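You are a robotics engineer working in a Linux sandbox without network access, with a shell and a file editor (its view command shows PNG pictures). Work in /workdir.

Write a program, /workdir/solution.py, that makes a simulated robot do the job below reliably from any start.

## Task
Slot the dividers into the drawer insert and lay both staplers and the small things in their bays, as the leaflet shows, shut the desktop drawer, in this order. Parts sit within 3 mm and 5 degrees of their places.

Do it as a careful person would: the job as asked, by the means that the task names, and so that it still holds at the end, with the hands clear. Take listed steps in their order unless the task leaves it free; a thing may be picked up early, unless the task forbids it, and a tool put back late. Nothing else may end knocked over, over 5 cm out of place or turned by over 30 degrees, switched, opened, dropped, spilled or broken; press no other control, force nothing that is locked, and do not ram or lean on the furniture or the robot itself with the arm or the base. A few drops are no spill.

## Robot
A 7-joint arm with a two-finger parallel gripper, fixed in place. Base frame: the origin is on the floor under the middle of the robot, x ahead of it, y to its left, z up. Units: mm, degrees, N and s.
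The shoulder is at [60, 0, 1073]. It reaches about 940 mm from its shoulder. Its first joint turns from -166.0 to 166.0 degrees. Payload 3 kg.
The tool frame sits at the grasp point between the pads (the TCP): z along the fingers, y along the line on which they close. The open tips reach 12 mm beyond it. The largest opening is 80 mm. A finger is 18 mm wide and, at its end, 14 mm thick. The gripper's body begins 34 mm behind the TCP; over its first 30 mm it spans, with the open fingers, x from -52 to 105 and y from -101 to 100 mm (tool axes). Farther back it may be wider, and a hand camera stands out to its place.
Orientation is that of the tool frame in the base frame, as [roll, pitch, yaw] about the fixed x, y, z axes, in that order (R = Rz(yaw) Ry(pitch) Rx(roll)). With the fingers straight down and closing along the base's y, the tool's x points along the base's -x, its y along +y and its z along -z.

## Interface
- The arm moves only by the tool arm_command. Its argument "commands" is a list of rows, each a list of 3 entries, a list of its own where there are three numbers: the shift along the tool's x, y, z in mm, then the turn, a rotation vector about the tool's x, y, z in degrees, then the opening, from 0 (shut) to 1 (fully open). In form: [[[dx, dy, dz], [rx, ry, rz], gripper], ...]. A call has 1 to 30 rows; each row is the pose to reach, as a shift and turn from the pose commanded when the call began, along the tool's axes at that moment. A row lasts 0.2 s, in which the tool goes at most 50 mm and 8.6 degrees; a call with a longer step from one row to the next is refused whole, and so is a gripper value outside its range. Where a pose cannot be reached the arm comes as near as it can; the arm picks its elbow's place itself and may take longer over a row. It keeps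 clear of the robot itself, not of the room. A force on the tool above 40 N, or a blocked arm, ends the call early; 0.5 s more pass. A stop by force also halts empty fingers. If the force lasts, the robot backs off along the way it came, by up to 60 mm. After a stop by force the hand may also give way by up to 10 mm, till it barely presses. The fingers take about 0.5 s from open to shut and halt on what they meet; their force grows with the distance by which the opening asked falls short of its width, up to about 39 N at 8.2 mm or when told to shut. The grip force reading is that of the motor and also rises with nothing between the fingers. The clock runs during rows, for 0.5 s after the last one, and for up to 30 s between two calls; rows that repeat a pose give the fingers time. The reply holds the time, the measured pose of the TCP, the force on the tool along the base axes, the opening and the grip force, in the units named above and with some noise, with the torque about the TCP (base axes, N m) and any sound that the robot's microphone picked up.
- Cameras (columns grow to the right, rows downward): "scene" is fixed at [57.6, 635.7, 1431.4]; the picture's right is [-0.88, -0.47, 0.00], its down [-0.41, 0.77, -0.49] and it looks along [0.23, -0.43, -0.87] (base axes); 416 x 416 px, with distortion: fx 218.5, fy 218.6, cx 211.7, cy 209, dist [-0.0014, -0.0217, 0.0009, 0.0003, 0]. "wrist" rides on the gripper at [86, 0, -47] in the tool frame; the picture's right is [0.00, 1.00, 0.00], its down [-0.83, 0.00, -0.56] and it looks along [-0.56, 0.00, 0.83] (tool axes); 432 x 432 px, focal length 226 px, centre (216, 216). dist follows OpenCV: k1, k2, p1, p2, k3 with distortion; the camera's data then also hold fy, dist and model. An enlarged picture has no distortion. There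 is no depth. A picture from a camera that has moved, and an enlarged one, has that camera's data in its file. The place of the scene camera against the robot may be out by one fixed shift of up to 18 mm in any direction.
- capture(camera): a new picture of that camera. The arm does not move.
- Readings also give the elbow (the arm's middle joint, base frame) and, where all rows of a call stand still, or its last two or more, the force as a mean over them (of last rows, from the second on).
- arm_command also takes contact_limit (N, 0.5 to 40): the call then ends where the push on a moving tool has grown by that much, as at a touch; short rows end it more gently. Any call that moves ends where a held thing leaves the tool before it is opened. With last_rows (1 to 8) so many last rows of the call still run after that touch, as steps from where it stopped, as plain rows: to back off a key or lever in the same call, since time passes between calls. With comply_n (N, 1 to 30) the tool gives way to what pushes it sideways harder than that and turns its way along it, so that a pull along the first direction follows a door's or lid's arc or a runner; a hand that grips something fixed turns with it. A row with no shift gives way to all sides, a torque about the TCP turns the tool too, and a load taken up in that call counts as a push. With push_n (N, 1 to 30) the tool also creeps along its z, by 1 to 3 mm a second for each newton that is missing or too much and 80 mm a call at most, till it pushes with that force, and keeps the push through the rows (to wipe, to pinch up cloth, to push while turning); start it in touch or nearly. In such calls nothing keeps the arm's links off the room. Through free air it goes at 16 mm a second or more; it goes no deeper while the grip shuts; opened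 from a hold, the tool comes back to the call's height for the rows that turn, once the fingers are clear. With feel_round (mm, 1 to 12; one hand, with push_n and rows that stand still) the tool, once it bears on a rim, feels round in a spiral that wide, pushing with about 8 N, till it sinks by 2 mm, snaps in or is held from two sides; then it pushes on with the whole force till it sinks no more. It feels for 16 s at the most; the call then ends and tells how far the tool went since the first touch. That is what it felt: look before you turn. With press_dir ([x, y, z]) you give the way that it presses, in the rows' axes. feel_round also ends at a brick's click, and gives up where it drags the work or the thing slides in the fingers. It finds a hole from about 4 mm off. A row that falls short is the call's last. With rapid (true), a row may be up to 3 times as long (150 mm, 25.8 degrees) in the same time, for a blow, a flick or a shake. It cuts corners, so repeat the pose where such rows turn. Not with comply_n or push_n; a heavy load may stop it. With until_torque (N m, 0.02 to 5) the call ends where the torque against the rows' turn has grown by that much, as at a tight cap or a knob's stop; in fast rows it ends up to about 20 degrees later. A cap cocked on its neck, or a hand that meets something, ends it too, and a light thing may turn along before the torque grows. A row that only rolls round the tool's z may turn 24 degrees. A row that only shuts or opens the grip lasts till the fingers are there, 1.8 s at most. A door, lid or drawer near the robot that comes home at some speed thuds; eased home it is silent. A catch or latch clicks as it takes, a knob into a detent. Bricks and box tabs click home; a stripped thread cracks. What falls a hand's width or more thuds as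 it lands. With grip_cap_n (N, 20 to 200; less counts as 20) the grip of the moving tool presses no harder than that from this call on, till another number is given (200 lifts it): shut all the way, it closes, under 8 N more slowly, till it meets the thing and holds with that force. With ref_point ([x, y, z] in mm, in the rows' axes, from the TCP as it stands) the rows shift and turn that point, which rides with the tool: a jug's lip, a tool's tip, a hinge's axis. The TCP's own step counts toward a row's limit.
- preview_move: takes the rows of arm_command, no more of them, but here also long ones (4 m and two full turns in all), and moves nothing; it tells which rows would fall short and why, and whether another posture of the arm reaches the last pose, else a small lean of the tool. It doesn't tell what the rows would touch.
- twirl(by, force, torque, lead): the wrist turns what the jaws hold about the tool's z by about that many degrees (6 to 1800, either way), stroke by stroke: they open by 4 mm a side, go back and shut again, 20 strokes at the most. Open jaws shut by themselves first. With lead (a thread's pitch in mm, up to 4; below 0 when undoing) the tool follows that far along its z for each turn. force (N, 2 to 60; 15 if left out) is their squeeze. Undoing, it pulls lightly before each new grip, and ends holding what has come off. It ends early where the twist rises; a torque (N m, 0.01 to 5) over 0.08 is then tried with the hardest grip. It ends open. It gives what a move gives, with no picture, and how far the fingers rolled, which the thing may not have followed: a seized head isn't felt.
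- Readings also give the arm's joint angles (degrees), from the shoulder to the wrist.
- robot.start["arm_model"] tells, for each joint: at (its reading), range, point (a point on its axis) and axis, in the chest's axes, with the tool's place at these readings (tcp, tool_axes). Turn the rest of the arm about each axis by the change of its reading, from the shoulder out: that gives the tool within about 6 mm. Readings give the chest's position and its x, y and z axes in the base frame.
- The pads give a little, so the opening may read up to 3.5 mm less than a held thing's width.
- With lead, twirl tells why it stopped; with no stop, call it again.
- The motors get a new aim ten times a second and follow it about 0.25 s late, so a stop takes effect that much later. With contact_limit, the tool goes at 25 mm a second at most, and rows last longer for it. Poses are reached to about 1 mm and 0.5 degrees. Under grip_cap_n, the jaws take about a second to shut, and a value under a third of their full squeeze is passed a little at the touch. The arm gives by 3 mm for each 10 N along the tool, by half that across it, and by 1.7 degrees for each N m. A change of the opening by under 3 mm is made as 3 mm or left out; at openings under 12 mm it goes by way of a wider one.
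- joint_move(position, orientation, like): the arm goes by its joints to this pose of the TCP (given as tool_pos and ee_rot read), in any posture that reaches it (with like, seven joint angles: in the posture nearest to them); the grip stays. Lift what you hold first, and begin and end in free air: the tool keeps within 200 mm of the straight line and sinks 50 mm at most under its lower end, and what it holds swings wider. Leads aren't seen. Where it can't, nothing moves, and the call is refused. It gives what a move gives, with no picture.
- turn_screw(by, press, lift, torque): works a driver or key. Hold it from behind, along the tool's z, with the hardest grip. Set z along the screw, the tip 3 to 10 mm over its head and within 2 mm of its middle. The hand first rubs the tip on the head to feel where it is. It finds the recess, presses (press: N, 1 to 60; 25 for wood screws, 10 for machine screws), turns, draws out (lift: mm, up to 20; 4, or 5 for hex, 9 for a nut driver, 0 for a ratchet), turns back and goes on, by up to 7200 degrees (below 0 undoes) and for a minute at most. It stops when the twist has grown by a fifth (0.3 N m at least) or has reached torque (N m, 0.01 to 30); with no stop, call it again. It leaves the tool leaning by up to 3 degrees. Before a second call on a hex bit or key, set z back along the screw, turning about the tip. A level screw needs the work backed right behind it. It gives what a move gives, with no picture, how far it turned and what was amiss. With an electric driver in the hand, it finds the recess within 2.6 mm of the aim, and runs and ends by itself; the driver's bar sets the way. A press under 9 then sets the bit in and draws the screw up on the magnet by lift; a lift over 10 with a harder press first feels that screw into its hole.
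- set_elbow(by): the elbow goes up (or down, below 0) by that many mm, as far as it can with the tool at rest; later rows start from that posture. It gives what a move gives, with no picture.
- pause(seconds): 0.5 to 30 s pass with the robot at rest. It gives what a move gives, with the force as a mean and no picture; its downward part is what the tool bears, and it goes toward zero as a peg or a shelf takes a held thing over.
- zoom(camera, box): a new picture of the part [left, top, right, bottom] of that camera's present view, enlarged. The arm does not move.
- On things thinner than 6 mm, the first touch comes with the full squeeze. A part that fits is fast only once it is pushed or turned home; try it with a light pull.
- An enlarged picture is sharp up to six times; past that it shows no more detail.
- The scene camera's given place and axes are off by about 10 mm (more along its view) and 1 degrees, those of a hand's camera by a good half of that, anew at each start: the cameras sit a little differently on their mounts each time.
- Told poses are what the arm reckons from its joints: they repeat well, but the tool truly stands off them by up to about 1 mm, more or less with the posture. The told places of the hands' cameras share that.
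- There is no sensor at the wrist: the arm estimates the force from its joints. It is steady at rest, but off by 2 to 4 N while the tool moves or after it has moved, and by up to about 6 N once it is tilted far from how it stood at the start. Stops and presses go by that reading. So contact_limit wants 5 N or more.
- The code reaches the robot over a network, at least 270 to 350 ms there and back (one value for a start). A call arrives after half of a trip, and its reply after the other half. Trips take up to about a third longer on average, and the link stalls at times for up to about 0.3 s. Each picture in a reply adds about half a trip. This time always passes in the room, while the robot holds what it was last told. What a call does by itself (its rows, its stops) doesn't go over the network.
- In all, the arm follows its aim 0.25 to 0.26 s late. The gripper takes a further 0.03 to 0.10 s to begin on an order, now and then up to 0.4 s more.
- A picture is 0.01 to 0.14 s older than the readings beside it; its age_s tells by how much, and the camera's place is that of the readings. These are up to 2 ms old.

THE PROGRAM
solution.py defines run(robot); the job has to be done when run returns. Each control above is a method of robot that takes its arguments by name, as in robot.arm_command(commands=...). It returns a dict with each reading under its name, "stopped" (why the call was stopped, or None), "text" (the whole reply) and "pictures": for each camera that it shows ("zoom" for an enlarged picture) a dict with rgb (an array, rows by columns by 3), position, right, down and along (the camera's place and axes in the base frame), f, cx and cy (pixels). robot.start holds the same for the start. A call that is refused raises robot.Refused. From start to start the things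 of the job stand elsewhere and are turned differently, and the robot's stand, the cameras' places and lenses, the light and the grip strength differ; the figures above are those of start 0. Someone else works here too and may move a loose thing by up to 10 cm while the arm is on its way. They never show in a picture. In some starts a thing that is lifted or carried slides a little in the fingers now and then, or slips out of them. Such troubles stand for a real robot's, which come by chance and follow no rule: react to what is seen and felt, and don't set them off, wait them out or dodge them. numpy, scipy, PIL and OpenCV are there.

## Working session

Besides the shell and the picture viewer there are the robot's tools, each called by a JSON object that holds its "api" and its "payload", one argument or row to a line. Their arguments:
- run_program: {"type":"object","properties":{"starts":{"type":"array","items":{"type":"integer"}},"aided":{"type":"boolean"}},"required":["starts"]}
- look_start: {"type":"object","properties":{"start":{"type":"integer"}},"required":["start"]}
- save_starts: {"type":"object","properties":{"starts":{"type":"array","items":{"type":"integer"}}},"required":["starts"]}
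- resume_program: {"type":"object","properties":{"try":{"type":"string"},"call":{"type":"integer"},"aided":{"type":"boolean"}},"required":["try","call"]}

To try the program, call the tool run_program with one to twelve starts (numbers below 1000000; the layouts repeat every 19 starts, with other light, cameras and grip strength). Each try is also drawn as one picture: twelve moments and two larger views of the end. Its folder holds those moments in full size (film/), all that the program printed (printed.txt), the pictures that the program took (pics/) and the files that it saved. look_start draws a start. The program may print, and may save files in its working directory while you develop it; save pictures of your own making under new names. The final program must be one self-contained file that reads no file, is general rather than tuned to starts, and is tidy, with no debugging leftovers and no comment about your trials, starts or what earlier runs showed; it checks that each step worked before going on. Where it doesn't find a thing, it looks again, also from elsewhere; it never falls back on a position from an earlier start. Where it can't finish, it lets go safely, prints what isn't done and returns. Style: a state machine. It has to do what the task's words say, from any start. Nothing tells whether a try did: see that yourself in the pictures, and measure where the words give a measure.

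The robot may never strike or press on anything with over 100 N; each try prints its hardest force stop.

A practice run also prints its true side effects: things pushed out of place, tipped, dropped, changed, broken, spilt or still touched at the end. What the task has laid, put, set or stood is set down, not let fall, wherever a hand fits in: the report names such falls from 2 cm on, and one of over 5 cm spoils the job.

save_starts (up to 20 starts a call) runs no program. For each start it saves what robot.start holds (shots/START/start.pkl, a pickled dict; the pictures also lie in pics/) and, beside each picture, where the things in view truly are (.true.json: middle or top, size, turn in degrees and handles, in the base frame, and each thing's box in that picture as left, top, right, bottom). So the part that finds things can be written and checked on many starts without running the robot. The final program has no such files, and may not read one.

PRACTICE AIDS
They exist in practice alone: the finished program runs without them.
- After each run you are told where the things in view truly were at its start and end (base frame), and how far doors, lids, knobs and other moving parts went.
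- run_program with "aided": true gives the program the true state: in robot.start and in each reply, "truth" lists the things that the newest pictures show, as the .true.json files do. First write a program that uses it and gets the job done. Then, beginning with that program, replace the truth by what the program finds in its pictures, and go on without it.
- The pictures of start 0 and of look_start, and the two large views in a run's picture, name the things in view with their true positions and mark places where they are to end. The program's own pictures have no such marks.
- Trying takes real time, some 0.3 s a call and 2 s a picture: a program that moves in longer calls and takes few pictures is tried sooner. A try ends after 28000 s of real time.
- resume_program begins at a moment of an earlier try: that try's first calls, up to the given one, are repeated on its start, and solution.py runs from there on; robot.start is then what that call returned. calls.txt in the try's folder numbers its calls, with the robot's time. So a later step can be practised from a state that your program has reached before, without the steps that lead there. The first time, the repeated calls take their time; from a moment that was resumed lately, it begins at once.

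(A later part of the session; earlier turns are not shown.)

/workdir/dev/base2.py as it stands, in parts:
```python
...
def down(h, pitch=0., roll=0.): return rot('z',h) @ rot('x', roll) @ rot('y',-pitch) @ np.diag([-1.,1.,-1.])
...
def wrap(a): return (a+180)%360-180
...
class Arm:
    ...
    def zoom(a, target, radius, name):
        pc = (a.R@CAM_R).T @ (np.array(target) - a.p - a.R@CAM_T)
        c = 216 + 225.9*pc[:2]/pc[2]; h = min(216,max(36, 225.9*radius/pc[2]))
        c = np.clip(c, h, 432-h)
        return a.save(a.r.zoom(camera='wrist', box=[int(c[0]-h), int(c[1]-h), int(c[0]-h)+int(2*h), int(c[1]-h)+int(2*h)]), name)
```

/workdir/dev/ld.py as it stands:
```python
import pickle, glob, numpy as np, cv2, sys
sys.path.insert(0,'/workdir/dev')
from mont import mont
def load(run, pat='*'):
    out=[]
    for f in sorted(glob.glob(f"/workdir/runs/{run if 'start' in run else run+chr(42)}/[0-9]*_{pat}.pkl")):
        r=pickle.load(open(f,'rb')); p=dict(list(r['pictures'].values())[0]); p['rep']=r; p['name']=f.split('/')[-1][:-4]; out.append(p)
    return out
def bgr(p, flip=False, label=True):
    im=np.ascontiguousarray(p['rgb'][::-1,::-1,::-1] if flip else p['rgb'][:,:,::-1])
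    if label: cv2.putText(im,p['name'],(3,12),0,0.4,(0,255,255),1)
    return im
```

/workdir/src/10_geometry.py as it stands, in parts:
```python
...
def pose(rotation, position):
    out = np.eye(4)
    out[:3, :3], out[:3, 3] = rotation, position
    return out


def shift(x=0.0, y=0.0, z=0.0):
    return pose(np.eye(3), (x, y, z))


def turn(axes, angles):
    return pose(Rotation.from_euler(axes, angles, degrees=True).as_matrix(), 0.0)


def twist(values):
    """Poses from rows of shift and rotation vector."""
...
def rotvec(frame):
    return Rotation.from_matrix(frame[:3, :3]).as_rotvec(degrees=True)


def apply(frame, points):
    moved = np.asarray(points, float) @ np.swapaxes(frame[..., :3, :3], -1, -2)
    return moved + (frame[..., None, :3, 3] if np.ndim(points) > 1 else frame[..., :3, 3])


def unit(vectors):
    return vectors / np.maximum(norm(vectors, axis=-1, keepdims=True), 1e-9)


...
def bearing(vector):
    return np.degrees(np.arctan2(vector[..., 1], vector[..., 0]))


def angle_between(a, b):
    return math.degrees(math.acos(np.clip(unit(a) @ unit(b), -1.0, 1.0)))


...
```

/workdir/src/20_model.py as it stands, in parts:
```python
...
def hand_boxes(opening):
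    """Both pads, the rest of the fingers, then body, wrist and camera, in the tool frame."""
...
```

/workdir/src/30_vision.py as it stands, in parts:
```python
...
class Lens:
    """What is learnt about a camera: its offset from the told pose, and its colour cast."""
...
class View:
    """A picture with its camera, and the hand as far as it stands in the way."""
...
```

```bash
cd /workdir; tail -62 solution.py
```

```text
    def show(r, *names):
        for k,v in truth(r).items():
            if k in names: print('   TRUE', k, np.round(F(np.array(v['centre'])),1), wrap(v.get('yaw',0)-yaw+90), v.get('tilt'), v.get('foot_top_z'), v.get('now',''))
    def inhand(tag, name):
        v = truth(a.cap(tag+'_'+name.replace(' ','-'))).get(name)
        if v: print('   HAND', tag, name, np.round(a.R.T@(np.array(v['centre'])-a.p),1), v['tilt'], a.w, a.last['clock'])
    def cam_at(pos, h, pitch):
        R = down(h, pitch); p = pos - R@CAM_T
        while stretch(p, R) > 705: p = p - 10*hd(azim(p))
        a.move(p, R, g=80, hold=2)
    def look(t, h, pitch, dist):
        R = down(h, pitch); cam_at(t - rot('z',h)@rot('y',-(pitch+30))@np.array([0,0,-dist]), h, pitch)
    def insert_views(tag):
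        cam_at(W(0,-45,1000), yaw, -15); a.cap(tag)
        for x in (-75,75):
            for y in (-50,50): a.zoom(W(x,y,780), 90, tag+'z')
    def fresh(name, p0):
        for i in range(3):
            t = truth(a.cap('pre_'+name.replace(' ','-'))).get(name)
            return t is None or np.linalg.norm(np.array(t['centre'])-p0) < 2.5, t

    az = azim(c)
    a.move(SH+hd(az)*450+Z*130, down(az,-8), hold=2)
    for name, x in (('plain divider',-72),('plain divider2',-2),('notched divider',70),('short divider',71.5)):
        t = T[name]; short = name.startswith('short')
        pitch = 0; dz = -16; off = 0 if name[0]=='p' else 14
        for k in range(3):
            p = np.array(t['centre']); p0 = p.copy(); h = t['yaw']+90
            p[2] = 784+dz; p -= off*hd(h)
            while stretch(p, down(h,pitch)) > 708: pitch += 2
            R = down(h, pitch)
            a.move([*p[:2], 900], R, g=16)
            a.move(p+Z*50, R, hold=1)
            break
        a.move(p, R, step=10)
        a.grip(0); inhand('grip', name)
        a.move(p+Z*25, R, step=8)
        a.move([*p[:2], 880], R); inhand('lift', name)
        a.move(W(x,-20,880), down(yaw,pitch)); a.move(W(x,-20,840)); inhand('over', name)
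        a.move([*p[:2], 840], R); inhand('back', name)
        a.move(p+Z*15, R); a.move(p, R, step=4, contact_limit=7); a.grip(16); a.move(a.ap+Z*100)
    for name, x, y, tz in (('red stapler',-108.5,0,30),('blue stapler',-37,0,30),('orange tape roll',107.5,-47.5,15),('green staple remover',34,47.5,16),('yellow staple refill',34,-47.5,15)):
        key = name.split()[0]
        look(W(340,-10,760), yaw-15, -8, 380); t = truth(a.cap('board')).get(name, T[name])
        for k in range(3):
            p = np.array(t['centre']); p0 = p.copy()
            pitch = 0
            h = azim(p) if key == 'orange' else t['yaw']+90; H = yaw
            if abs(wrap(h-azim(p))) > 90: h += 180
            p[2] += tz - t['size'][2]/2
            R, l = lean(p, down(h, pitch)); print(name, 'lean', l, 'h', wrap(h-azim(p)))
            a.move([*p[:2], 900], R, g=t['size'][0]+16)
            a.move(p+Z*55, R, hold=1)
            ok, t2 = fresh(name, p0)
            if ok: break
            t = t2; print('MOVED', name, t)
        a.move(p, R, step=5, contact_limit=8); p = a.ap.copy()
        a.grip(0); inhand('grip', name)
        a.move([*p[:2], 900], R, step=25); inhand('lift', name)
        a.move(W(x,y,900), down(H,pitch)); a.move(W(x,y,850)); inhand('over', name)
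        a.move(W(x,y,900)); a.move([*p[:2], 900], R); inhand('back', name)
        a.move(p+Z*15, R); a.move(p, R, step=4, contact_limit=7); a.grip(t['size'][0]+16); a.move(a.ap+Z*120)
```

```bash
cd /workdir; df -h . | tail -1; du -sh runs; ls runs/012_start0/pics | head -5; head -5 runs/012_start0/calls.txt | cut -c1-200; python3 - <<'E'
import pickle,glob
for f in sorted(glob.glob('/workdir/shots/*/start.pkl'))[:19]:
    s=pickle.load(open(f,'rb')); print(f.split('/')[-2],s['chest position'],s['tool_pos'],end=' | ')
print(s.keys()); print(s['arm_model'])
E
cat > src/40_arm.py <<'E'
# ---------------------------------------------------------------------------------------
# Moving
# ---------------------------------------------------------------------------------------

SHOULDER = np.array([60.0, 0.0, 1073.0])
CAMERA = shift(86.2, 0, -46.5) @ turn("YZ", (-34.3, 90))


class Setback(Exception):
    """A step did not work out; the message says what was seen or felt."""


def azimuth(points):
    return bearing(points - SHOULDER)


def spin_of(frames):
    """How far the hand is turned about its own axis from the middle of the last joint's range."""
    x, z = frames[..., :3, 0], frames[..., :3, 2]
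    upright = x + x[..., 2:] / (1 - z[..., 2:]) * (z - UP)
    return wrap(bearing(-upright) - azimuth(frames[..., :3, 3]) - 40)


def lean_of(frame):
    return unit(np.cross(-UP, frame[:3, 2])) * angle_between(-UP, frame[:3, 2])


def within_reach(frames):
    """Whether the arm reaches these tool poses without coming near its own body."""
    z = frames[..., :3, 2]
    wrist = frames[..., :3, 3] - 207 * z - SHOULDER
    along = (wrist * z).sum(-1)
    across = np.sqrt(np.maximum((wrist ** 2).sum(-1) - along ** 2, 0))
    corners = apply(frames, [(106, 0, -60), (0, 103, -70), (0, -103, -70), (0, 0, -260)])
    clear = norm((corners - SHOULDER)[..., :2], axis=-1).min(-1) > 215
    return (np.hypot(along, across - 88) < 708) & clear & (abs(spin_of(frames)) < 160)


def route(start, goal, step, swing):
    """Poses along the straight line, turning the way that the last joint allows, eased at both ends."""
    first, last = (np.r_[f[:3, 3], lean_of(f), spin_of(f) + azimuth(f[:3, 3]) + 40] for f in (start, goal))
    change = last - first
    count = max(1, math.ceil(max(norm(change[:3]) / step, (norm(change[3:6]) + abs(change[6])) / swing)))
    shares = np.r_[0.4, np.ones(count - 1), 0.45, 0.15] if count > 1 and step > 5 else np.ones(count)
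    return [twist(row[:6]) @ down(row[6]) for row in first + np.outer(np.cumsum(shares) / shares.sum(), change)]


class Arm:
    """Drives the robot by absolute poses; aim is the pose that it was last told."""

    def __init__(self, robot):
        self.robot, self.lens = robot, Lens()
        self.read(robot.start)
        self.aim, self.opening, self.landings, self.held_width = self.pose, self.width, 1, 0.0

    def read(self, reply):
        self.reply, self.width = reply, reply["width"]
        self.pose = shift(*reply["tool_pos"]) @ turn("xyz", reply["ee_rot"])
        self.force = np.array(reply.get("mean force", reply["force"]))

    def send(self, poses, **options):
        steps = inv(self.aim) @ np.array(poses)
        rows = [[step[:3, 3].round(3).tolist(), rotvec(step).round(4).tolist(), self.opening / 80]
                for step in steps]
        self.read(self.robot.arm_command(commands=rows, **options))
        self.aim = poses[-1]

    def move(self, goal, step=40.0, swing=8.0, settle=0, touch=None, bearing_on=False):
        """Go to goal. With touch (N), stop at a contact and tell whether there was one."""
        start = self.aim
        turning = norm(rotvec(inv(start) @ goal)) > 0.2
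        poses = route(start, goal if turning else pose(start[:3, :3], goal[:3, 3]), step, swing)
        poses += poses[-1:] * settle
        for chunk in np.array_split(poses, math.ceil(len(poses) / 22)):
            self.send(chunk, **({"contact_limit": touch} if touch else {}))
            if self.reply["stopped"] or "out of reach" in self.reply["text"]:
                return self.stopped(start, turning, touch)
            self.check_hold()
        if not touch and not bearing_on:
            error = inv(self.aim) @ self.pose
            self.landings = 1 if norm(error[:3, 3]) > 2 else min(self.landings + 1, 8)
            self.aim = self.aim @ twist(np.r_[error[:3, 3], rotvec(error) * turning] / self.landings)
        return False

    def stopped(self, start, turning, touch):
        reason, self.landings = self.reply["stopped"] or "out of reach", 0
        if touch and "as much as was asked" in reason:
            way = unit(self.aim[:3, 3] - start[:3, 3])
            reached = start[:3, 3] + way * (way @ (self.pose[:3, 3] - start[:3, 3]))
            self.aim = pose((self.pose if turning else start)[:3, :3], reached)
            self.check_hold()
            return True
        self.aim = self.pose
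        self.check_hold()
        raise Setback(f"the arm stopped: {reason}")

    def check_hold(self):
        if self.width < 0.4 * self.held_width:
            self.held_width = 0.0
            raise Setback("it left the fingers")

    def set_fingers(self, opening):
        self.opening, self.held_width = float(np.clip(opening, 0, 80)), 0.0
        self.send([self.aim] * 2)

    def view(self, target=None, radius=0.0):
        """A picture of the wrist camera; enlarged to the given ball if there is one."""
        if target is None:
            picture = self.robot.capture(camera="wrist")["pictures"]["wrist"]
        else:
            local = apply(inv(self.pose @ CAMERA @ self.lens.mount), target)
            half = int(np.clip(226 * radius / local[2], 36, 215))
            left, top = (np.clip(216 + 226 * local[:2] / local[2], half, 432 - half) - half).astype(int).tolist()
            frame = [left, top, left + 2 * half, top + 2 * half]
            picture = self.robot.zoom(camera="wrist", box=frame)["pictures"]["zoom"]
        hand = hand_boxes(self.width)[:-1] + np.diag([1.0, 0.5, 1.0, 0.0])
        return View(picture, self.lens, self.pose @ hand)


E
cat > dev/rec.py <<'E'

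# ---- dev harness ----
import pickle as _pk, sys as _sys, time as _time
np.set_printoptions(suppress=True, linewidth=200, precision=1)
def truth(rep):
    t = rep['truth']; t = t if isinstance(t, list) else t['things']
    T = {}
    for x in t:
        n = x['name']; T[n+'2' if n in T else n] = x
    return T
class Rec:
    def __init__(s, robot):
        s.r = robot; s.start = robot.start; s.Refused = robot.Refused; s.n = 0; s.pic = 0; s.clock = 0
        s.f = open('calls.pkl', 'wb'); s.dump('start', {}, robot.start)
        _sys.stdout = open('log.txt', 'w', buffering=1)
    def dump(s, name, kw, rep):
        rep = dict(rep)
        rep['pictures'] = {k: dict(p, rgb=cv2.imencode('.png', p['rgb'], [cv2.IMWRITE_PNG_COMPRESSION, 1])[1]) for k, p in rep.get('pictures', {}).items()}
        _pk.dump((name, kw, rep), s.f); s.f.flush()
    def __getattr__(s, name):
        def call(**kw):
            rep = getattr(s.r, name)(**kw); s.n += 1; s.dump(name, kw, rep); s.last = rep; s.clock = rep.get('clock', s.clock)
            if name == 'arm_command':
                for l in rep['text'].split('\n'):
                    if l.split(':')[0] not in ('clock','tool_pos','ee_rot','force','mean force','wrist_torque','width','grasp_force','joint angles','elbow','chest position','chest axes','stops so far',"joints allow a turn about the tool's z of") and 'as much as was asked' not in l: print('  >>', s.n, l[:100])
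            return rep
        return call

E
cat > tmp/a.py <<'E'
exec(open('/workdir/dev/t.py').read())
from base2 import CAM_R
print(CAMERA[:3,:3]-CAM_R)
a=shift(400,300,900)@down(100,30,20); b=shift(300,400,800)@down(-50,-30,10)
r=route(a,b,40,8); print(len(r), abs(r[-1]-b).max(), [round(norm(rotvec(inv(p)@q)),1) for p,q in zip([a]+r,r)])
E
python3 tmp/a.py
```

```text
/dev/vda        252G  2.8G   79G   4% /
1.4G	runs
000_scene.json
000_scene.png
000_wrist.json
000_wrist.png
008_wrist.json
1 3.3 s arm_command
2 7.0 s arm_command
3 9.0 s arm_command
4 11.4 s arm_command
5 12.8 s arm_command
0 [-0.1, 0.0, 1073.0] [460.3, 113.2, 1041.8] | 1 [-0.1, 0.1, 1073.0] [443.5, 71.2, 1019.8] | 10 [-0.1, 0.0, 1073.1] [382.4, 298.6, 1055.7] | 11 [-0.1, 0.0, 1072.9] [57.6, 523.8, 1055.9] | 12 [-0.0, -0.1, 1073.2] [90.3, 401.7, 1011.6] | 13 [0.0, -0.1, 1073.0] [201.0, 498.4, 1099.2] | 14 [0.1, -0.2, 1073.0] [485.9, 264.3, 1033.7] | 15 [-0.0, -0.1, 1073.1] [441.9, 119.4, 1060.4] | 16 [0.1, -0.1, 1073.2] [64.8, 485.3, 1038.3] | 17 [-0.1, 0.2, 1073.0] [63.4, 375.7, 1036.9] | 18 [0.0, 0.0, 1073.0] [377.8, 239.4, 1048.0] | 2 [-0.0, 0.0, 1073.0] [435.5, -31.0, 1015.5] | 3 [-0.0, -0.2, 1072.9] [426.2, 130.4, 1044.1] | 4 [-0.0, 0.1, 1073.0] [429.8, 349.7, 1097.8] | 5 [-0.1, 0.0, 1073.0] [16.6, 431.3, 1008.3] | 6 [0.0, 0.1, 1073.0] [437.9, 84.0, 1032.3] | 7 [-0.1, -0.0, 1073.1] [312.0, 358.6, 1099.7] | 8 [-0.1, 0.0, 1073.1] [526.4, 26.7, 1043.5] | 9 [0.3, 0.0, 1073.0] [473.1, -9.1, 1037.6] | dict_keys(['stopped', 'text', 'clock', 'tool_pos', 'ee_rot', 'force', 'wrist_torque', 'width', 'grasp_force', 'joint angles', 'elbow', 'chest position', 'chest axes', 'pictures', 'arm_model'])
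{'at': [0.01, -21.02, -1.26, 146.12, -0.54, 54.87, -0.92], 'range': [[-164.0, 164.0], [-99.0, 99.0], [-164.0, 164.0], [6.0, 174.0], [-164.0, 164.0], [-33.0, 179.0], [-209.0, 119.0]], 'point': [[60.0, 0.0, 0.0], [60.0, 0.0, 0.0], [-53.4, 0.0, 295.0], [23.6, -1.8, 324.6], [385.2, -8.0, 171.2], [385.2, -8.0, 171.2], [473.2, -9.3, 64.3]], 'axis': [[0.0, 0.0, 1.0], [-0.0001, 1.0, 0.0], [-0.3587, 0.0, 0.9334], [0.0205, 0.9998, 0.0079], [0.818, -0.0122, -0.5751], [0.0151, 0.9999, 0.0002], [0.0004, 0.0002, -1.0]], 'slides': [False, False, False, False, False, False, False], 'tcp': [473.3, -9.3, -35.7], 'tool_axes': [[-1.0, -0.0009, -0.0004], [-0.0009, 1.0, 0.0002], [0.0004, 0.0002, -1.0]]}
[[ 0. -0.  0.]
 [ 0.  0. -0.]
 [ 0.  0.  0.]]
22 2.7755575615628914e-16 [np.float64(2.8), np.float64(7.0), np.float64(7.0), np.float64(7.0), np.float64(7.0), np.float64(7.0), np.float64(7.0), np.float64(7.0), np.float64(7.0), np.float64(7.0), np.float64(7.0), np.float64(7.0), np.float64(7.0), np.float64(7.0), np.float64(7.0), np.float64(7.0), np.float64(7.0), np.float64(7.0), np.float64(7.0), np.float64(7.0), np.float64(3.1), np.float64(1.0)]
```

```bash
cd /workdir; cat > dev/exp1.py <<'E'
def run(robot):
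    robot = Rec(robot); a = Arm(robot)
    T = truth(robot.start); dr = T['desktop drawer']
    u = -unit(np.array(dr['axis'])); yaw = bearing(u)
    c = (np.array(dr['centre']) + 51.3*u + np.array(dr['handles'][0]) + 141.3*u)/2
    D = shift(*c[:2]) @ turn('z', yaw-90)
    var = int(round(robot.start['tool_pos'][0])) % 3
    RK = shift(*((np.array(T['plain divider']['centre'])+T['notched divider']['centre'])/2)[:2]) @ turn('z', T['plain divider']['yaw'])
    def look(t, h, pitch, dist=230):
        f = shift(*t) @ down(h, pitch+30) @ shift(z=-dist); f = shift(*f[:3,3]) @ down(h, pitch) @ shift(*-CAMERA[:3,3])
        a.move(f, settle=1)
    def state(name, tag, F=D):
        a.view(); t = truth(robot.last).get(name)
        if t is None: print(tag, 'not in view'); return
        print(tag, robot.n, 'TRUE', apply(inv(F), t['centre']), 'yaw', t['yaw'], 'tilt', t['tilt'], t['foot_top_z'], 'inhand', apply(inv(a.pose), t['centre']), 'w', a.width, 'F', a.force, 'tcp', apply(inv(F), a.pose[:3,3]))
        return np.array(t['centre'])
    def three(p):
        a.opening = 80
        for dh, pitch in ((-55,0),(0,-25),(55,0)):
            look(p, azimuth(p)+dh, pitch); a.view(p, 120)
        print('three', robot.n)
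    def pick(name):
        t = T[name]; f = shift(*t['centre'][:2], 780) @ down(t['yaw']+90); a.opening = 20
        a.move(shift(z=120) @ f); a.move(f, 20); a.set_fingers(0); a.held_width = a.width; a.move(shift(z=20) @ f, 8); a.move(shift(z=70) @ f)
    def scoop(low, alpha, slope, opening, depth=12):
        # low: frame at the lower edge, x along the divider, -y toward the upper edge
        edge = apply(low @ turn('x', -alpha), (0, -36, 0))
        R = low @ turn('x', 90-slope) @ down(0); R[:3,3] = 0
        if abs(spin_of(shift(*edge) @ R)) > 90: R = R @ turn('z', 180)
        n = (low @ turn('x', -slope))[:3, 2]; z = R[:3, 2]
        S = shift(*(edge + (depth-12)*z + (opening/2-2)*n)) @ R
        F = shift(*(apply(low @ turn('x', -slope), (0, -36, 2)) + (depth-12)*z)) @ R
        a.opening = opening
        back = shift(*(-25*z - 4*n)) @ S
        a.move(shift(z=60) @ back); print(robot.preview_move(commands=[[[0,0,10],[0,0,0],0.3],[[0,0,1000],[0,0,0],0.3]]) if slope == 45 else '')
        a.move(back); print('touch', a.move(S, 5, touch=8)); state(name, 'S')
        a.move(F, 4, settle=2, bearing_on=True); state(name, 'F')
        a.set_fingers(0); state(name, 'closed')
        a.move(shift(z=25) @ a.aim, 8); state(name, f'SCOOP {alpha} {slope} lifted')
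    name = 'plain divider'
    a.move(shift(*(SHOULDER + apply(turn('z', azimuth(c)), (450,0,50)))) @ down(azimuth(c), -8))
    pick(name)
    for slope in (65, 80, 90):
        low = RK @ shift(-29, 0, 749) @ turn('z', -90)
        f = low @ turn('x', -65) @ shift(0, -34, 2) @ turn('x', 90) @ down(180)
        a.move(shift(z=50) @ f); a.move(shift(z=-6) @ f, 5, touch=6); a.set_fingers(30); a.move(shift(z=70) @ a.aim, 15)
        p = state(name, 'leaning', RK)
        if slope == 65: three(p)
        x = apply(inv(RK), p)[0]
        scoop(RK @ shift(x+13.8, 0, 748) @ turn('z', -90), 34, slope, 4/math.cos(math.radians(slope-34))+9*math.tan(math.radians(slope-34))+7, 8)
        if a.width < 2: break
    f = D @ shift(-290, 130, 774) @ turn('x', 25) @ down(180)
    a.move(shift(z=40) @ a.aim); a.move(shift(z=80) @ f); a.move(shift(z=-8) @ f, 5, touch=6); a.set_fingers(50); a.move(shift(z=80) @ a.aim, 15)
    p = state(name, 'flat'); three(p)
    f = shift(*p[:2], 756) @ down(yaw); a.opening = 30
    a.move(shift(z=20) @ f); a.move(shift(z=-5) @ f, 2, touch=6, settle=2); state(name, 'pressed')
    a.move(shift(z=-1) @ a.aim, 2, settle=2, bearing_on=True); state(name, 'pressed')
    a.move(shift(*(20*u)) @ a.aim @ turn('z', 15), 4, 3, settle=2, bearing_on=True); state(name, 'dragged')
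    a.move(shift(z=40) @ a.aim); p = state(name, 'after')
    f = shift(*p[:2], 752) @ down(yaw+90-15); a.opening = 50
    a.move(shift(z=30) @ f); a.move(shift(z=-4) @ f, 2, touch=5, settle=2); state(name, 'desk')
    a.move(shift(z=1) @ a.aim, 2, settle=2, bearing_on=True); a.set_fingers(0); state(name, 'width grip')
    a.move(shift(z=140) @ a.aim)
    for slope in (45, 60):
        if slope == 45:
            f = D @ shift(0, 101, 856) @ down(180)
            a.move(shift(z=30) @ f); state(name, 'over'); a.move(shift(z=-4) @ f, 2, touch=5, settle=2); a.set_fingers(46)
        else:
            a.move(shift(z=-25) @ a.aim, 4, touch=5); a.set_fingers(24); a.move(shift(*(-4*u - 19*UP)) @ a.aim, 3); a.move(shift(*(-30*u)) @ a.aim)
        a.move(shift(z=40) @ a.aim, 15); p = state(name, 'station')
        if slope == 45: three(p)
        scoop(D @ shift(0, apply(inv(D), p)[1]+18, 844), 0, slope, 25 if slope == 45 else 38)
    a.move(D @ shift(0, 140, 900) @ down(180)); state(name, 'upright')
    a.move(shift(z=-35) @ a.aim, 3, touch=5); a.set_fingers(20); a.move(shift(z=50) @ a.aim, 10); state(name, 'free standing')
    name = 'orange tape roll'; p = np.array(T[name]['centre']); a.move(shift(z=50) @ a.aim); three(p); p = state(name, 'tape')
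    f = shift(*p) @ down(azimuth(p), 10) @ shift(0, 17.5, -12); a.opening = 17
    a.move(shift(z=40) @ f); print('touch', a.move(f, 3, touch=6)); state(name, 'hole'); a.set_fingers(0); a.move(shift(z=40) @ a.aim); state(name, 'wall')
E
cat > dev/mk.sh <<'E'
#!/bin/sh
cd /workdir; cat src/[1-4]*.py dev/rec.py dev/$1.py > solution.py; python3 -m py_compile solution.py
E
chmod +x dev/mk.sh; dev/mk.sh exp1
```

```text
(no output)
```

{"api": "run_program", "payload": {
  "starts": [6,8,18],
  "aided": true
}}

```text
start 6: the program crashed; ended at 29 s after 14 calls; force stops 0; side effects: none; picture: runs/013_start6/film.png
truly, at the start (base frame, mm): plain divider middle [303.0, 680.0, 766.0], turned -50.0 degrees; plain divider middle [349.0, 624.0, 766.0], turned -50.0 degrees; notched divider middle [372.0, 597.0, 766.0], turned -50.0 degrees; short divider middle [327.0, 653.0, 766.0], turned -50.0 degrees; red stapler middle [700.0, 283.0, 773.0], turned 135.0 degrees; blue stapler middle [751.0, 232.0, 773.0], turned 135.0 degrees; yellow staple refill middle [745.0, 89.0, 759.0], turned 93.0 degrees; green staple remover middle [841.0, 135.0, 764.0], turned -104.0 degrees; orange tape roll middle [877.0, 209.0, 757.0], turned -64.0 degrees; desktop drawer middle [499.0, 414.0, 777.0], slid to 200.0 (shut 0.0, open 200.0)
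truly, at the end (base frame, mm): plain divider middle [315.0, 662.0, 760.0], turned -50.0 degrees; plain divider middle [355.0, 617.0, 766.0], turned -50.0 degrees; notched divider middle [378.0, 590.0, 766.0], turned -50.0 degrees; short divider middle [332.0, 646.0, 766.0], turned -50.0 degrees; red stapler middle [700.0, 283.0, 773.0], turned 135.0 degrees; blue stapler middle [751.0, 232.0, 773.0], turned 135.0 degrees; yellow staple refill middle [745.0, 89.0, 759.0], turned 93.0 degrees; green staple remover middle [841.0, 135.0, 764.0], turned -104.0 degrees; orange tape roll middle [877.0, 209.0, 757.0], turned -64.0 degrees; desktop drawer middle [499.0, 414.0, 777.0], slid to 200.0 (shut 0.0, open 200.0); divider rack middle [343.0, 631.0, 750.0], turned -50.0 degrees; drawer insert middle [535.0, 450.0, 776.0], turned -45.0 degrees; desktop drawer unit middle [682.0, 598.0, 792.0], turned -45.0 degrees
truly, parts that move: desktop drawer slides from 0 (shut) to 200 (open) mm: 200 at the start, 200 to 200 on the way, 200 at the end
Traceback (most recent call last):
  File "solution.py", line 785, in run
    if slope == 65: three(p)
                    ~~~~~^^^
  File "solution.py", line 757, in three
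    look(p, azimuth(p)+dh, pitch); a.view(p, 120)
    ~~~~^^^^^^^^^^^^^^^^^^^^^^^^^
  File "solution.py", line 748, in look
    a.move(f, settle=1)
    ~~~~~~^^^^^^^^^^^^^
  File "solution.py", line 667, in move
    return self.stopped(start, turning, touch)
           ~~~~~~~~~~~~^^^^^^^^^^^^^^^^^^^^^^^
  File "solution.py", line 685, in stopped
    raise Setback(f"the arm stopped: {reason}")
<run_path>.Setback: the arm stopped: out of reach

start 8: the program crashed; ended at 31 s after 14 calls; force stops 0; side effects: none; picture: runs/013_start8/film.png
truly, at the start (base frame, mm): plain divider middle [245.0, 701.0, 766.0], turned -33.0 degrees; plain divider middle [305.0, 661.0, 766.0], turned -33.0 degrees; notched divider middle [335.0, 642.0, 766.0], turned -33.0 degrees; short divider middle [276.0, 682.0, 766.0], turned -33.0 degrees; red stapler middle [665.0, 318.0, 773.0], turned 135.0 degrees; blue stapler middle [716.0, 267.0, 773.0], turned 135.0 degrees; yellow staple refill middle [663.0, 149.0, 759.0], turned 80.0 degrees; green staple remover middle [860.0, 181.0, 757.0], turned -6.0 degrees; orange tape roll middle [836.0, 275.0, 757.0], turned -45.0 degrees; desktop drawer middle [464.0, 450.0, 777.0], slid to 200.0 (shut 0.0, open 200.0); stationery board middle [721.0, 262.0, 744.0], turned -45.0 degrees
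truly, at the end (base frame, mm): plain divider middle [262.0, 690.0, 760.0], turned -33.0 degrees; plain divider middle [312.0, 658.0, 766.0], turned -33.0 degrees; notched divider middle [342.0, 638.0, 766.0], turned -33.0 degrees; short divider middle [283.0, 679.0, 766.0], turned -33.0 degrees; red stapler middle [665.0, 318.0, 773.0], turned 135.0 degrees; blue stapler middle [716.0, 267.0, 773.0], turned 135.0 degrees; yellow staple refill middle [663.0, 149.0, 759.0], turned 80.0 degrees; green staple remover middle [860.0, 181.0, 757.0], turned -6.0 degrees; orange tape roll middle [836.0, 275.0, 757.0], turned -45.0 degrees; desktop drawer middle [464.0, 450.0, 777.0], slid to 200.0 (shut 0.0, open 200.0); divider rack middle [297.0, 667.0, 750.0], turned -33.0 degrees; drawer insert middle [500.0, 486.0, 776.0], turned -45.0 degrees; desktop drawer unit middle [647.0, 633.0, 792.0], turned -45.0 degrees
truly, parts that move: desktop drawer slides from 0 (shut) to 200 (open) mm: 200 at the start, 200 to 200 on the way, 200 at the end
Traceback (most recent call last):
  File "solution.py", line 785, in run
    if slope == 65: three(p)
                    ~~~~~^^^
  File "solution.py", line 757, in three
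    look(p, azimuth(p)+dh, pitch); a.view(p, 120)
    ~~~~^^^^^^^^^^^^^^^^^^^^^^^^^
  File "solution.py", line 748, in look
    a.move(f, settle=1)
    ~~~~~~^^^^^^^^^^^^^
  File "solution.py", line 667, in move
    return self.stopped(start, turning, touch)
           ~~~~~~~~~~~~^^^^^^^^^^^^^^^^^^^^^^^
  File "solution.py", line 685, in stopped
    raise Setback(f"the arm stopped: {reason}")
<run_path>.Setback: the arm stopped: out of reach

start 18: the program crashed; ended at 129 s after 71 calls; force stops 1, the hardest at 44 N; side effects: divider cross is still touched; picture: runs/013_start18/film.png
truly, at the start (base frame, mm): plain divider middle [163.0, 617.0, 766.0], turned -51.0 degrees; plain divider middle [208.0, 561.0, 766.0], turned -51.0 degrees; notched divider middle [231.0, 533.0, 766.0], turned -51.0 degrees; short divider middle [187.0, 590.0, 766.0], turned -51.0 degrees; red stapler middle [594.0, 248.0, 773.0], turned 135.0 degrees; blue stapler middle [567.0, 112.0, 773.0], turned -64.0 degrees; yellow staple refill middle [679.0, 209.0, 759.0], turned 46.0 degrees; green staple remover middle [742.0, 59.0, 757.0], turned 146.0 degrees; orange tape roll middle [765.0, 204.0, 757.0], turned -45.0 degrees; desktop drawer middle [393.0, 379.0, 777.0], slid to 200.0 (shut 0.0, open 200.0); drawer insert middle [429.0, 415.0, 776.0], turned -45.0 degrees; stationery board middle [651.0, 191.0, 744.0], turned -45.0 degrees
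truly, at the end (base frame, mm): plain divider middle [188.0, 587.0, 762.0], turned 109.0 degrees; plain divider middle [229.0, 535.0, 766.0], turned -51.0 degrees; notched divider middle [251.0, 507.0, 766.0], turned -51.0 degrees; short divider middle [208.0, 563.0, 766.0], turned -51.0 degrees; red stapler middle [594.0, 248.0, 773.0], turned 135.0 degrees; blue stapler middle [567.0, 112.0, 773.0], turned -64.0 degrees; yellow staple refill middle [679.0, 209.0, 759.0], turned 46.0 degrees; green staple remover middle [742.0, 59.0, 757.0], turned 146.0 degrees; orange tape roll middle [765.0, 204.0, 757.0], turned -45.0 degrees; desktop drawer middle [393.0, 379.0, 777.0], slid to 200.0 (shut 0.0, open 200.0); divider rack middle [218.0, 548.0, 750.0], turned -51.0 degrees; drawer insert middle [429.0, 415.0, 776.0], turned -45.0 degrees; desktop drawer unit middle [576.0, 562.0, 792.0], turned -45.0 degrees
truly, parts that move: desktop drawer slides from 0 (shut) to 200 (open) mm: 200 at the start, 200 to 200 on the way, 200 at the end
Traceback (most recent call last):
  File "solution.py", line 793, in run
    a.move(shift(z=20) @ f); a.move(shift(z=-5) @ f, 2, touch=6, settle=2); state(name, 'pressed')
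                             ~~~~~~^^^^^^^^^^^^^^^^^^^^^^^^^^^^^^^^^^^^^^^
  File "solution.py", line 667, in move
    return self.stopped(start, turning, touch)
           ~~~~~~~~~~~~^^^^^^^^^^^^^^^^^^^^^^^
  File "solution.py", line 685, in stopped
    raise Setback(f"the arm stopped: {reason}")
<run_path>.Setback: the arm stopped: stopped in row 2: the force on the tool passed its limit at 44 N (the readings are from after the stop); the commanded pose is now the measured one
```

```bash
cd /workdir; cat runs/013_start18/log.txt | cut -c1-200; cat runs/013_start6/log.txt
```

```text
leaning 11 TRUE [-34.2   0.7 760. ] yaw -51.0 tilt 56 [748.0, 771.0] inhand [-0.7 29.1 79.5] w 30.4 F [-1.5  0.  -0.4] tcp [-41.2   0.  844.4]
three 17

touch False
S 21 TRUE [-311.1  -46.8  760. ] yaw -51.0 tilt 56 [748.0, 771.0] inhand [-1.  -4.8 18.2] w 17.0 F [-0.8 -0.6  0.8] tcp [-323.2  -46.6  774.5]
F 23 TRUE [-306.2  -47.5  764. ] yaw -51.0 tilt 34 [748.0, 780.0] inhand [-0.8  3.4 21.9] w 17.0 F [-0.7  1.3 -0.2] tcp [-312.3  -47.7  785.3]
closed 25 TRUE [-304.1  -48.2  765. ] yaw -51.0 tilt 23 [748.0, 783.0] inhand [-0.4  0.9 21.7] w 3.2 F [-0.8  1.7 -0.5] tcp [-312.4  -47.8  785.1]
SCOOP 34 65 lifted 27 TRUE [-304.1  -48.2  790. ] yaw -51.0 tilt 24 [773.0, 808.0] inhand [-0.2  0.6 21.9] w 3.2 F [-1.2  0.  -0.1] tcp [-312.7  -47.5  810.1]
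leaning 32 TRUE [-33.4   0.  760. ] yaw -51.0 tilt 56 [748.0, 771.0] inhand [-0.9 32.6 88.8] w 30.1 F [-1.   0.1  0.8] tcp [-41.2  -0.7 854.3]

touch False
S 36 TRUE [-310.4  -47.5  760. ] yaw -51.0 tilt 56 [748.0, 771.0] inhand [ 0.6 -4.9 14.3] w 22.1 F [-0.6 -1.1 -0.8] tcp [-317.7  -46.2  773.2]
F 38 TRUE [-297.   -49.6  762. ] yaw -51.0 tilt 44 [748.0, 777.0] inhand [ 0.5 -0.5 25.8] w 22.1 F [-1.  -1.   0.8] tcp [-301.9  -48.6  787.3]
closed 40 TRUE [-297.   -48.2  766. ] yaw -51.0 tilt 14 [748.0, 784.0] inhand [ 0.  -0.5 24.1] w 2.9 F [-0.8 -1.3  4.9] tcp [-301.7  -47.7  789.6]
SCOOP 34 80 lifted 42 TRUE [-297.7  -48.9  789. ] yaw -51.0 tilt 11 [771.0, 807.0] inhand [ 0.6  0.3 24.4] w 2.9 F [-1.1  0.1  0.2] tcp [-301.7  -47.9  813.1]
leaning 47 TRUE [-27.   0. 760.] yaw -51.0 tilt 56 [748.0, 771.0] inhand [-0.4 27.8 94. ] w 29.8 F [-1.6 -0.8  0.8] tcp [-41.6  -0.3 856.9]

touch True
S 51 TRUE [-304.1  -48.2  760. ] yaw -51.0 tilt 56 [748.0, 771.0] inhand [ 0.3 -6.1 18.1] w 26.9 F [-0.7  0.4  2.2] tcp [-310.1  -47.2  778.1]
F 53 TRUE [-285.   -48.9  760. ] yaw -51.0 tilt 56 [748.0, 771.0] inhand [-1.1 -4.  27.6] w 26.9 F [ 0.   1.6 -0.6] tcp [-289.1  -49.6  787.6]
closed 55 TRUE [-285.   -48.9  760. ] yaw -51.0 tilt 56 [748.0, 771.0] inhand [-1.3 -3.9 27.4] w 0.0 F [ 0.2  1.  -0.7] tcp [-289.1  -49.8  787.4]
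SCOOP 34 90 lifted 57 TRUE [-285.   -48.9  760. ] yaw -51.0 tilt 56 [748.0, 771.0] inhand [-1.2 -3.3 52.2] w 0.0 F [-0.6 -0.7  0.1] tcp [-288.5  -49.8  812.2]
flat 63 TRUE [-292.   -48.9  762. ] yaw -49.0 tilt 90 [760.0, 764.0] inhand [ -2.2 201.5  10.2] w 49.9 F [-0.8  0.1 -0.2] tcp [-290.   129.3  856.4]
three 69
  >> 71 stopped in row 2: the force on the tool passed its limit at 44 N (the readings are from after the st
leaning 11 TRUE [-32.5  -2.1 760. ] yaw -50.0 tilt 56 [748.0, 771.0] inhand [ 2.7 29.3 83.6] w 30.5 F [-0.8  1.  -3.5] tcp [-41.3   0.2 848.2]
  >> 14 out of reach, approached as far as the arm can: row 10 (row 10: the arm is stretched; short by 8.0 m
```

```bash
cd /workdir; python3 - <<'E'
s=open('dev/exp1.py').read()
s=s.replace("        a.move(f, settle=1)","        while not within_reach(f): f = shift(*(-10*unit(f[:3,3]-SHOULDER)*(1,1,0))) @ f\n        a.move(f, settle=1)")
s=s.replace("for slope in (65, 80, 90):","for slope in (65,):")
open('dev/exp1.py','w').write(s)
E
dev/mk.sh exp1
```

```text
(no output)
```

{"api": "run_program", "payload": {
  "starts": [6,18],
  "aided": true
}}

```text
start 6: the program crashed; ended at 79 s after 40 calls; force stops 0; side effects: none; picture: runs/014_start6/film.png
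truly, at the start (base frame, mm): plain divider middle [303.0, 680.0, 766.0], turned -50.0 degrees; plain divider middle [349.0, 624.0, 766.0], turned -50.0 degrees; notched divider middle [372.0, 597.0, 766.0], turned -50.0 degrees; short divider middle [327.0, 653.0, 766.0], turned -50.0 degrees; red stapler middle [700.0, 283.0, 773.0], turned 135.0 degrees; blue stapler middle [751.0, 232.0, 773.0], turned 135.0 degrees; yellow staple refill middle [745.0, 89.0, 759.0], turned 93.0 degrees; green staple remover middle [841.0, 135.0, 764.0], turned -104.0 degrees; orange tape roll middle [877.0, 209.0, 757.0], turned -64.0 degrees; desktop drawer middle [499.0, 414.0, 777.0], slid to 200.0 (shut 0.0, open 200.0)
truly, at the end (base frame, mm): plain divider middle [423.0, 745.0, 742.0], turned -139.0 degrees; plain divider middle [355.0, 617.0, 766.0], turned -50.0 degrees; notched divider middle [378.0, 590.0, 766.0], turned -50.0 degrees; short divider middle [333.0, 646.0, 766.0], turned -50.0 degrees; red stapler middle [700.0, 283.0, 773.0], turned 135.0 degrees; blue stapler middle [751.0, 232.0, 773.0], turned 135.0 degrees; yellow staple refill middle [745.0, 89.0, 759.0], turned 93.0 degrees; green staple remover middle [841.0, 135.0, 764.0], turned -104.0 degrees; orange tape roll middle [877.0, 209.0, 757.0], turned -64.0 degrees; desktop drawer middle [499.0, 414.0, 777.0], slid to 200.0 (shut 0.0, open 200.0); divider rack middle [343.0, 631.0, 750.0], turned -50.0 degrees; desktop drawer unit middle [682.0, 598.0, 792.0], turned -45.0 degrees; drawer insert middle [535.0, 450.0, 776.0], turned -45.0 degrees
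truly, parts that move: desktop drawer slides from 0 (shut) to 200 (open) mm: 200 at the start, 200 to 200 on the way, 200 at the end
Traceback (most recent call last):
  File "solution.py", line 794, in run
    a.move(shift(z=20) @ f); a.move(shift(z=-5) @ f, 2, touch=6, settle=2); state(name, 'pressed')
    ~~~~~~^^^^^^^^^^^^^^^^^
  File "solution.py", line 667, in move
    return self.stopped(start, turning, touch)
           ~~~~~~~~~~~~^^^^^^^^^^^^^^^^^^^^^^^
  File "solution.py", line 685, in stopped
    raise Setback(f"the arm stopped: {reason}")
<run_path>.Setback: the arm stopped: out of reach

start 18: the program crashed; ended at 58 s after 30 calls; force stops 0; side effects: none; picture: runs/014_start18/film.png
truly, at the start (base frame, mm): plain divider middle [163.0, 617.0, 766.0], turned -51.0 degrees; plain divider middle [208.0, 561.0, 766.0], turned -51.0 degrees; notched divider middle [231.0, 533.0, 766.0], turned -51.0 degrees; short divider middle [187.0, 590.0, 766.0], turned -51.0 degrees; red stapler middle [594.0, 248.0, 773.0], turned 135.0 degrees; blue stapler middle [567.0, 112.0, 773.0], turned -64.0 degrees; yellow staple refill middle [679.0, 209.0, 759.0], turned 46.0 degrees; green staple remover middle [742.0, 59.0, 757.0], turned 146.0 degrees; orange tape roll middle [765.0, 204.0, 757.0], turned -45.0 degrees; desktop drawer middle [393.0, 379.0, 777.0], slid to 200.0 (shut 0.0, open 200.0); drawer insert middle [429.0, 415.0, 776.0], turned -45.0 degrees; stationery board middle [651.0, 191.0, 744.0], turned -45.0 degrees
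truly, at the end (base frame, mm): plain divider middle [327.0, 717.0, 742.0], turned 42.0 degrees; plain divider middle [213.0, 555.0, 766.0], turned -51.0 degrees; notched divider middle [236.0, 527.0, 766.0], turned -51.0 degrees; short divider middle [192.0, 583.0, 766.0], turned -51.0 degrees; red stapler middle [594.0, 248.0, 773.0], turned 135.0 degrees; blue stapler middle [567.0, 112.0, 773.0], turned -64.0 degrees; yellow staple refill middle [679.0, 209.0, 759.0], turned 46.0 degrees; green staple remover middle [742.0, 59.0, 757.0], turned 146.0 degrees; orange tape roll middle [765.0, 204.0, 757.0], turned -45.0 degrees; desktop drawer middle [393.0, 379.0, 777.0], slid to 200.0 (shut 0.0, open 200.0); divider rack middle [202.0, 568.0, 750.0], turned -51.0 degrees; desktop drawer unit middle [576.0, 562.0, 792.0], turned -45.0 degrees; drawer insert middle [429.0, 415.0, 776.0], turned -45.0 degrees; drawer leaflet middle [767.0, 720.0, 873.0], turned -46.0 degrees
truly, parts that move: desktop drawer slides from 0 (shut) to 200 (open) mm: 200 at the start, 200 to 200 on the way, 200 at the end
Traceback (most recent call last):
  File "solution.py", line 791, in run
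    a.move(shift(z=40) @ a.aim); a.move(shift(z=80) @ f); a.move(shift(z=-8) @ f, 5, touch=6); a.set_fingers(50); a.move(shift(z=80) @ a.aim, 15)
                                                          ~~~~~~^^^^^^^^^^^^^^^^^^^^^^^^^^^^^
  File "solution.py", line 667, in move
    return self.stopped(start, turning, touch)
           ~~~~~~~~~~~~^^^^^^^^^^^^^^^^^^^^^^^
  File "solution.py", line 685, in stopped
    raise Setback(f"the arm stopped: {reason}")
<run_path>.Setback: the arm stopped: stopped in row 4: the held thing left the tool; the commanded pose is now the measured one
```

```bash
cd /workdir; cat runs/014_start18/log.txt | cut -c1-900; cat runs/014_start6/log.txt | cut -c1-150
```

```text
leaning 11 TRUE [-34.2   0.7 760. ] yaw -51.0 tilt 56 [748.0, 771.0] inhand [-0.7 29.1 79.5] w 30.4 F [-1.5  0.  -0.4] tcp [-41.2   0.  844.4]
three 17

touch False
S 21 TRUE [-311.1  -46.8  760. ] yaw -51.0 tilt 56 [748.0, 771.0] inhand [-1.  -4.8 18.2] w 17.0 F [-0.8 -0.6  0.8] tcp [-323.2  -46.6  774.5]
F 23 TRUE [-306.2  -47.5  764. ] yaw -51.0 tilt 34 [748.0, 780.0] inhand [-0.8  3.4 21.9] w 17.0 F [-0.7  1.3 -0.2] tcp [-312.3  -47.7  785.3]
closed 25 TRUE [-304.1  -48.2  765. ] yaw -51.0 tilt 23 [748.0, 783.0] inhand [-0.4  0.9 21.7] w 3.2 F [-0.8  1.7 -0.5] tcp [-312.4  -47.8  785.1]
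SCOOP 34 65 lifted 27 TRUE [-304.1  -48.2  790. ] yaw -51.0 tilt 24 [773.0, 808.0] inhand [-0.2  0.6 21.9] w 3.2 F [-1.2  0.  -0.1] tcp [-312.7  -47.5  810.1]
  >> 30 stopped in row 4: the held thing left the tool; the commanded pose is now the measured one
leaning 11 TRUE [-32.5  -2.1 760. ] yaw -50.0 tilt 56 [748.0, 771.0] inhand [ 2.7 29.3 83.6] w 30.5 F [-0.8  1.  -3.5] tcp [-41.3   0.2 848.2]
three 17

touch False
S 21 TRUE [-305.5   -6.5  760. ] yaw -50.0 tilt 56 [748.0, 771.0] inhand [ 2.8 -4.8 18.5] w 17.2 F [-1.6  0.9  0.4] tcp [-317.3   -2.7  774.8]
F 23 TRUE [-301.2   -6.5  764. ] yaw -50.0 tilt 35 [748.0, 780.0] inhand [ 2.4  3.7 21.6] w 17.2 F [-2.   1.9 -2.9] tcp [-306.8   -3.7  785.1]
closed 25 TRUE [-298.4   -6.5  765. ] yaw -50.0 tilt 24 [748.0, 783.0] inhand [ 2.1  0.6 21.8] w 3.4 F [-1.8  1.9 -2.8] tcp [-306.8   -3.7  785. ]
SCOOP 34 65 lifted 27 TRUE [-298.4   -6.5  791. ] yaw -50.0 tilt 24 [773.0, 808.0] inhand [ 1.9  0.4 21. ] w 3.4 F [-0.7  0.9 -3.2] tcp [-306.7   -4. 
flat 33 TRUE [-287.8  128.6  742. ] yaw -139.0 tilt 90 [740.0, 744.0] inhand [  2.1  56.6 117. ] w 50.4 F [-1.2 -0.1 -2.5] tcp [-289.9  130.4  872. ]
three 39
  >> 40 out of reach, approached as far as the arm can: row 6 (row 6: the arm is stretched; short by 13.0 mm
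```

```bash
cd /workdir; python3 - <<'E'
s=open('dev/exp1.py').read()
s=s.replace("for slope in (65,):","for slope in ():")
s=s.replace("f = D @ shift(-290, 130, 774) @ turn('x', 25) @ down(180)","f = D @ shift(0, 0, 797) @ turn('z', -60) @ turn('x', 15) @ down(180)")
s=s.replace("f = shift(*p[:2], 756) @ down(yaw); a.opening = 30","f = shift(*p[:2], 779) @ down(yaw); a.opening = 4")
s=s.replace("a.move(shift(*(20*u)) @ a.aim @ turn('z', 15)","a.move(shift(*(20*D[:3,0])) @ a.aim @ turn('z', -10)")
s=s.replace("f = shift(*p[:2], 752) @ down(yaw+90-15)","f = shift(*p[:2], 775) @ down(yaw+38)")
s=s.replace("a.move(shift(z=140) @ a.aim)","a.move(shift(z=110) @ a.aim)")
open('dev/exp1.py','w').write(s)
E
dev/mk.sh exp1
```

```text
(no output)
```

{"api": "run_program", "payload": {
  "starts": [6,18],
  "aided": true
}}

```text
start 6: the program crashed; ended at 155 s after 89 calls; force stops 0; side effects: none; picture: runs/015_start6/film.png
truly, at the start (base frame, mm): plain divider middle [303.0, 680.0, 766.0], turned -50.0 degrees; plain divider middle [349.0, 624.0, 766.0], turned -50.0 degrees; notched divider middle [372.0, 597.0, 766.0], turned -50.0 degrees; short divider middle [327.0, 653.0, 766.0], turned -50.0 degrees; red stapler middle [700.0, 283.0, 773.0], turned 135.0 degrees; blue stapler middle [751.0, 232.0, 773.0], turned 135.0 degrees; yellow staple refill middle [745.0, 89.0, 759.0], turned 93.0 degrees; green staple remover middle [841.0, 135.0, 764.0], turned -104.0 degrees; orange tape roll middle [877.0, 209.0, 757.0], turned -64.0 degrees; desktop drawer middle [499.0, 414.0, 777.0], slid to 200.0 (shut 0.0, open 200.0)
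truly, at the end (base frame, mm): plain divider middle [619.0, 534.0, 846.0], turned -135.0 degrees; plain divider middle [349.0, 624.0, 766.0], turned -50.0 degrees; notched divider middle [372.0, 597.0, 766.0], turned -50.0 degrees; short divider middle [327.0, 653.0, 766.0], turned -50.0 degrees; red stapler middle [700.0, 283.0, 773.0], turned 135.0 degrees; blue stapler middle [751.0, 232.0, 773.0], turned 135.0 degrees; yellow staple refill middle [745.0, 89.0, 759.0], turned 93.0 degrees; green staple remover middle [841.0, 135.0, 764.0], turned -104.0 degrees; orange tape roll middle [877.0, 209.0, 757.0], turned -64.0 degrees; desktop drawer middle [499.0, 414.0, 777.0], slid to 200.0 (shut 0.0, open 200.0); stationery board middle [757.0, 226.0, 744.0], turned -45.0 degrees; drawer insert middle [535.0, 451.0, 776.0], turned -45.0 degrees; desktop drawer unit middle [682.0, 598.0, 792.0], turned -45.0 degrees
truly, parts that move: desktop drawer slides from 0 (shut) to 200 (open) mm: 200 at the start, 200 to 200 on the way, 200 at the end
Traceback (most recent call last):
  File "solution.py", line 815, in run
    a.move(shift(z=40) @ f); print('touch', a.move(f, 3, touch=6)); state(name, 'hole'); a.set_fingers(0); a.move(shift(z=40) @ a.aim); state(name, 'wall')
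    ~~~~~~^^^^^^^^^^^^^^^^^
  File "solution.py", line 667, in move
    return self.stopped(start, turning, touch)
           ~~~~~~~~~~~~^^^^^^^^^^^^^^^^^^^^^^^
  File "solution.py", line 685, in stopped
    raise Setback(f"the arm stopped: {reason}")
<run_path>.Setback: the arm stopped: out of reach

start 18: the program crashed; ended at 18 s after 8 calls; force stops 0; side effects: none; picture: runs/015_start18/film.png
truly, at the start (base frame, mm): plain divider middle [163.0, 617.0, 766.0], turned -51.0 degrees; plain divider middle [208.0, 561.0, 766.0], turned -51.0 degrees; notched divider middle [231.0, 533.0, 766.0], turned -51.0 degrees; short divider middle [187.0, 590.0, 766.0], turned -51.0 degrees; red stapler middle [594.0, 248.0, 773.0], turned 135.0 degrees; blue stapler middle [567.0, 112.0, 773.0], turned -64.0 degrees; yellow staple refill middle [679.0, 209.0, 759.0], turned 46.0 degrees; green staple remover middle [742.0, 59.0, 757.0], turned 146.0 degrees; orange tape roll middle [765.0, 204.0, 757.0], turned -45.0 degrees; desktop drawer middle [393.0, 379.0, 777.0], slid to 200.0 (shut 0.0, open 200.0); drawer insert middle [429.0, 415.0, 776.0], turned -45.0 degrees; stationery board middle [651.0, 191.0, 744.0], turned -45.0 degrees
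truly, at the end (base frame, mm): plain divider middle [440.0, 417.0, 781.0], turned -18.0 degrees; plain divider middle [208.0, 561.0, 766.0], turned -51.0 degrees; notched divider middle [231.0, 533.0, 766.0], turned -51.0 degrees; short divider middle [187.0, 590.0, 766.0], turned -51.0 degrees; red stapler middle [594.0, 248.0, 773.0], turned 135.0 degrees; desktop drawer middle [393.0, 379.0, 777.0], slid to 200.0 (shut 0.0, open 200.0); drawer insert middle [429.0, 415.0, 776.0], turned -45.0 degrees; desktop drawer unit middle [576.0, 562.0, 792.0], turned -45.0 degrees; divider rack middle [197.0, 575.0, 750.0], turned -51.0 degrees; stationery board middle [651.0, 191.0, 744.0], turned -45.0 degrees
truly, parts that move: desktop drawer slides from 0 (shut) to 200 (open) mm: 200 at the start, 200 to 200 on the way, 200 at the end
Traceback (most recent call last):
  File "solution.py", line 791, in run
    a.move(shift(z=40) @ a.aim); a.move(shift(z=80) @ f); a.move(shift(z=-8) @ f, 5, touch=6); a.set_fingers(50); a.move(shift(z=80) @ a.aim, 15)
                                 ~~~~~~^^^^^^^^^^^^^^^^^
  File "solution.py", line 667, in move
    return self.stopped(start, turning, touch)
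           ~~~~~~~~~~~~^^^^^^^^^^^^^^^^^^^^^^^
  File "solution.py", line 684, in stopped
    self.check_hold()
    ~~~~~~~~~~~~~~~^^
  File "solution.py", line 690, in check_hold
    raise Setback("it left the fingers")
<run_path>.Setback: it left the fingers
```

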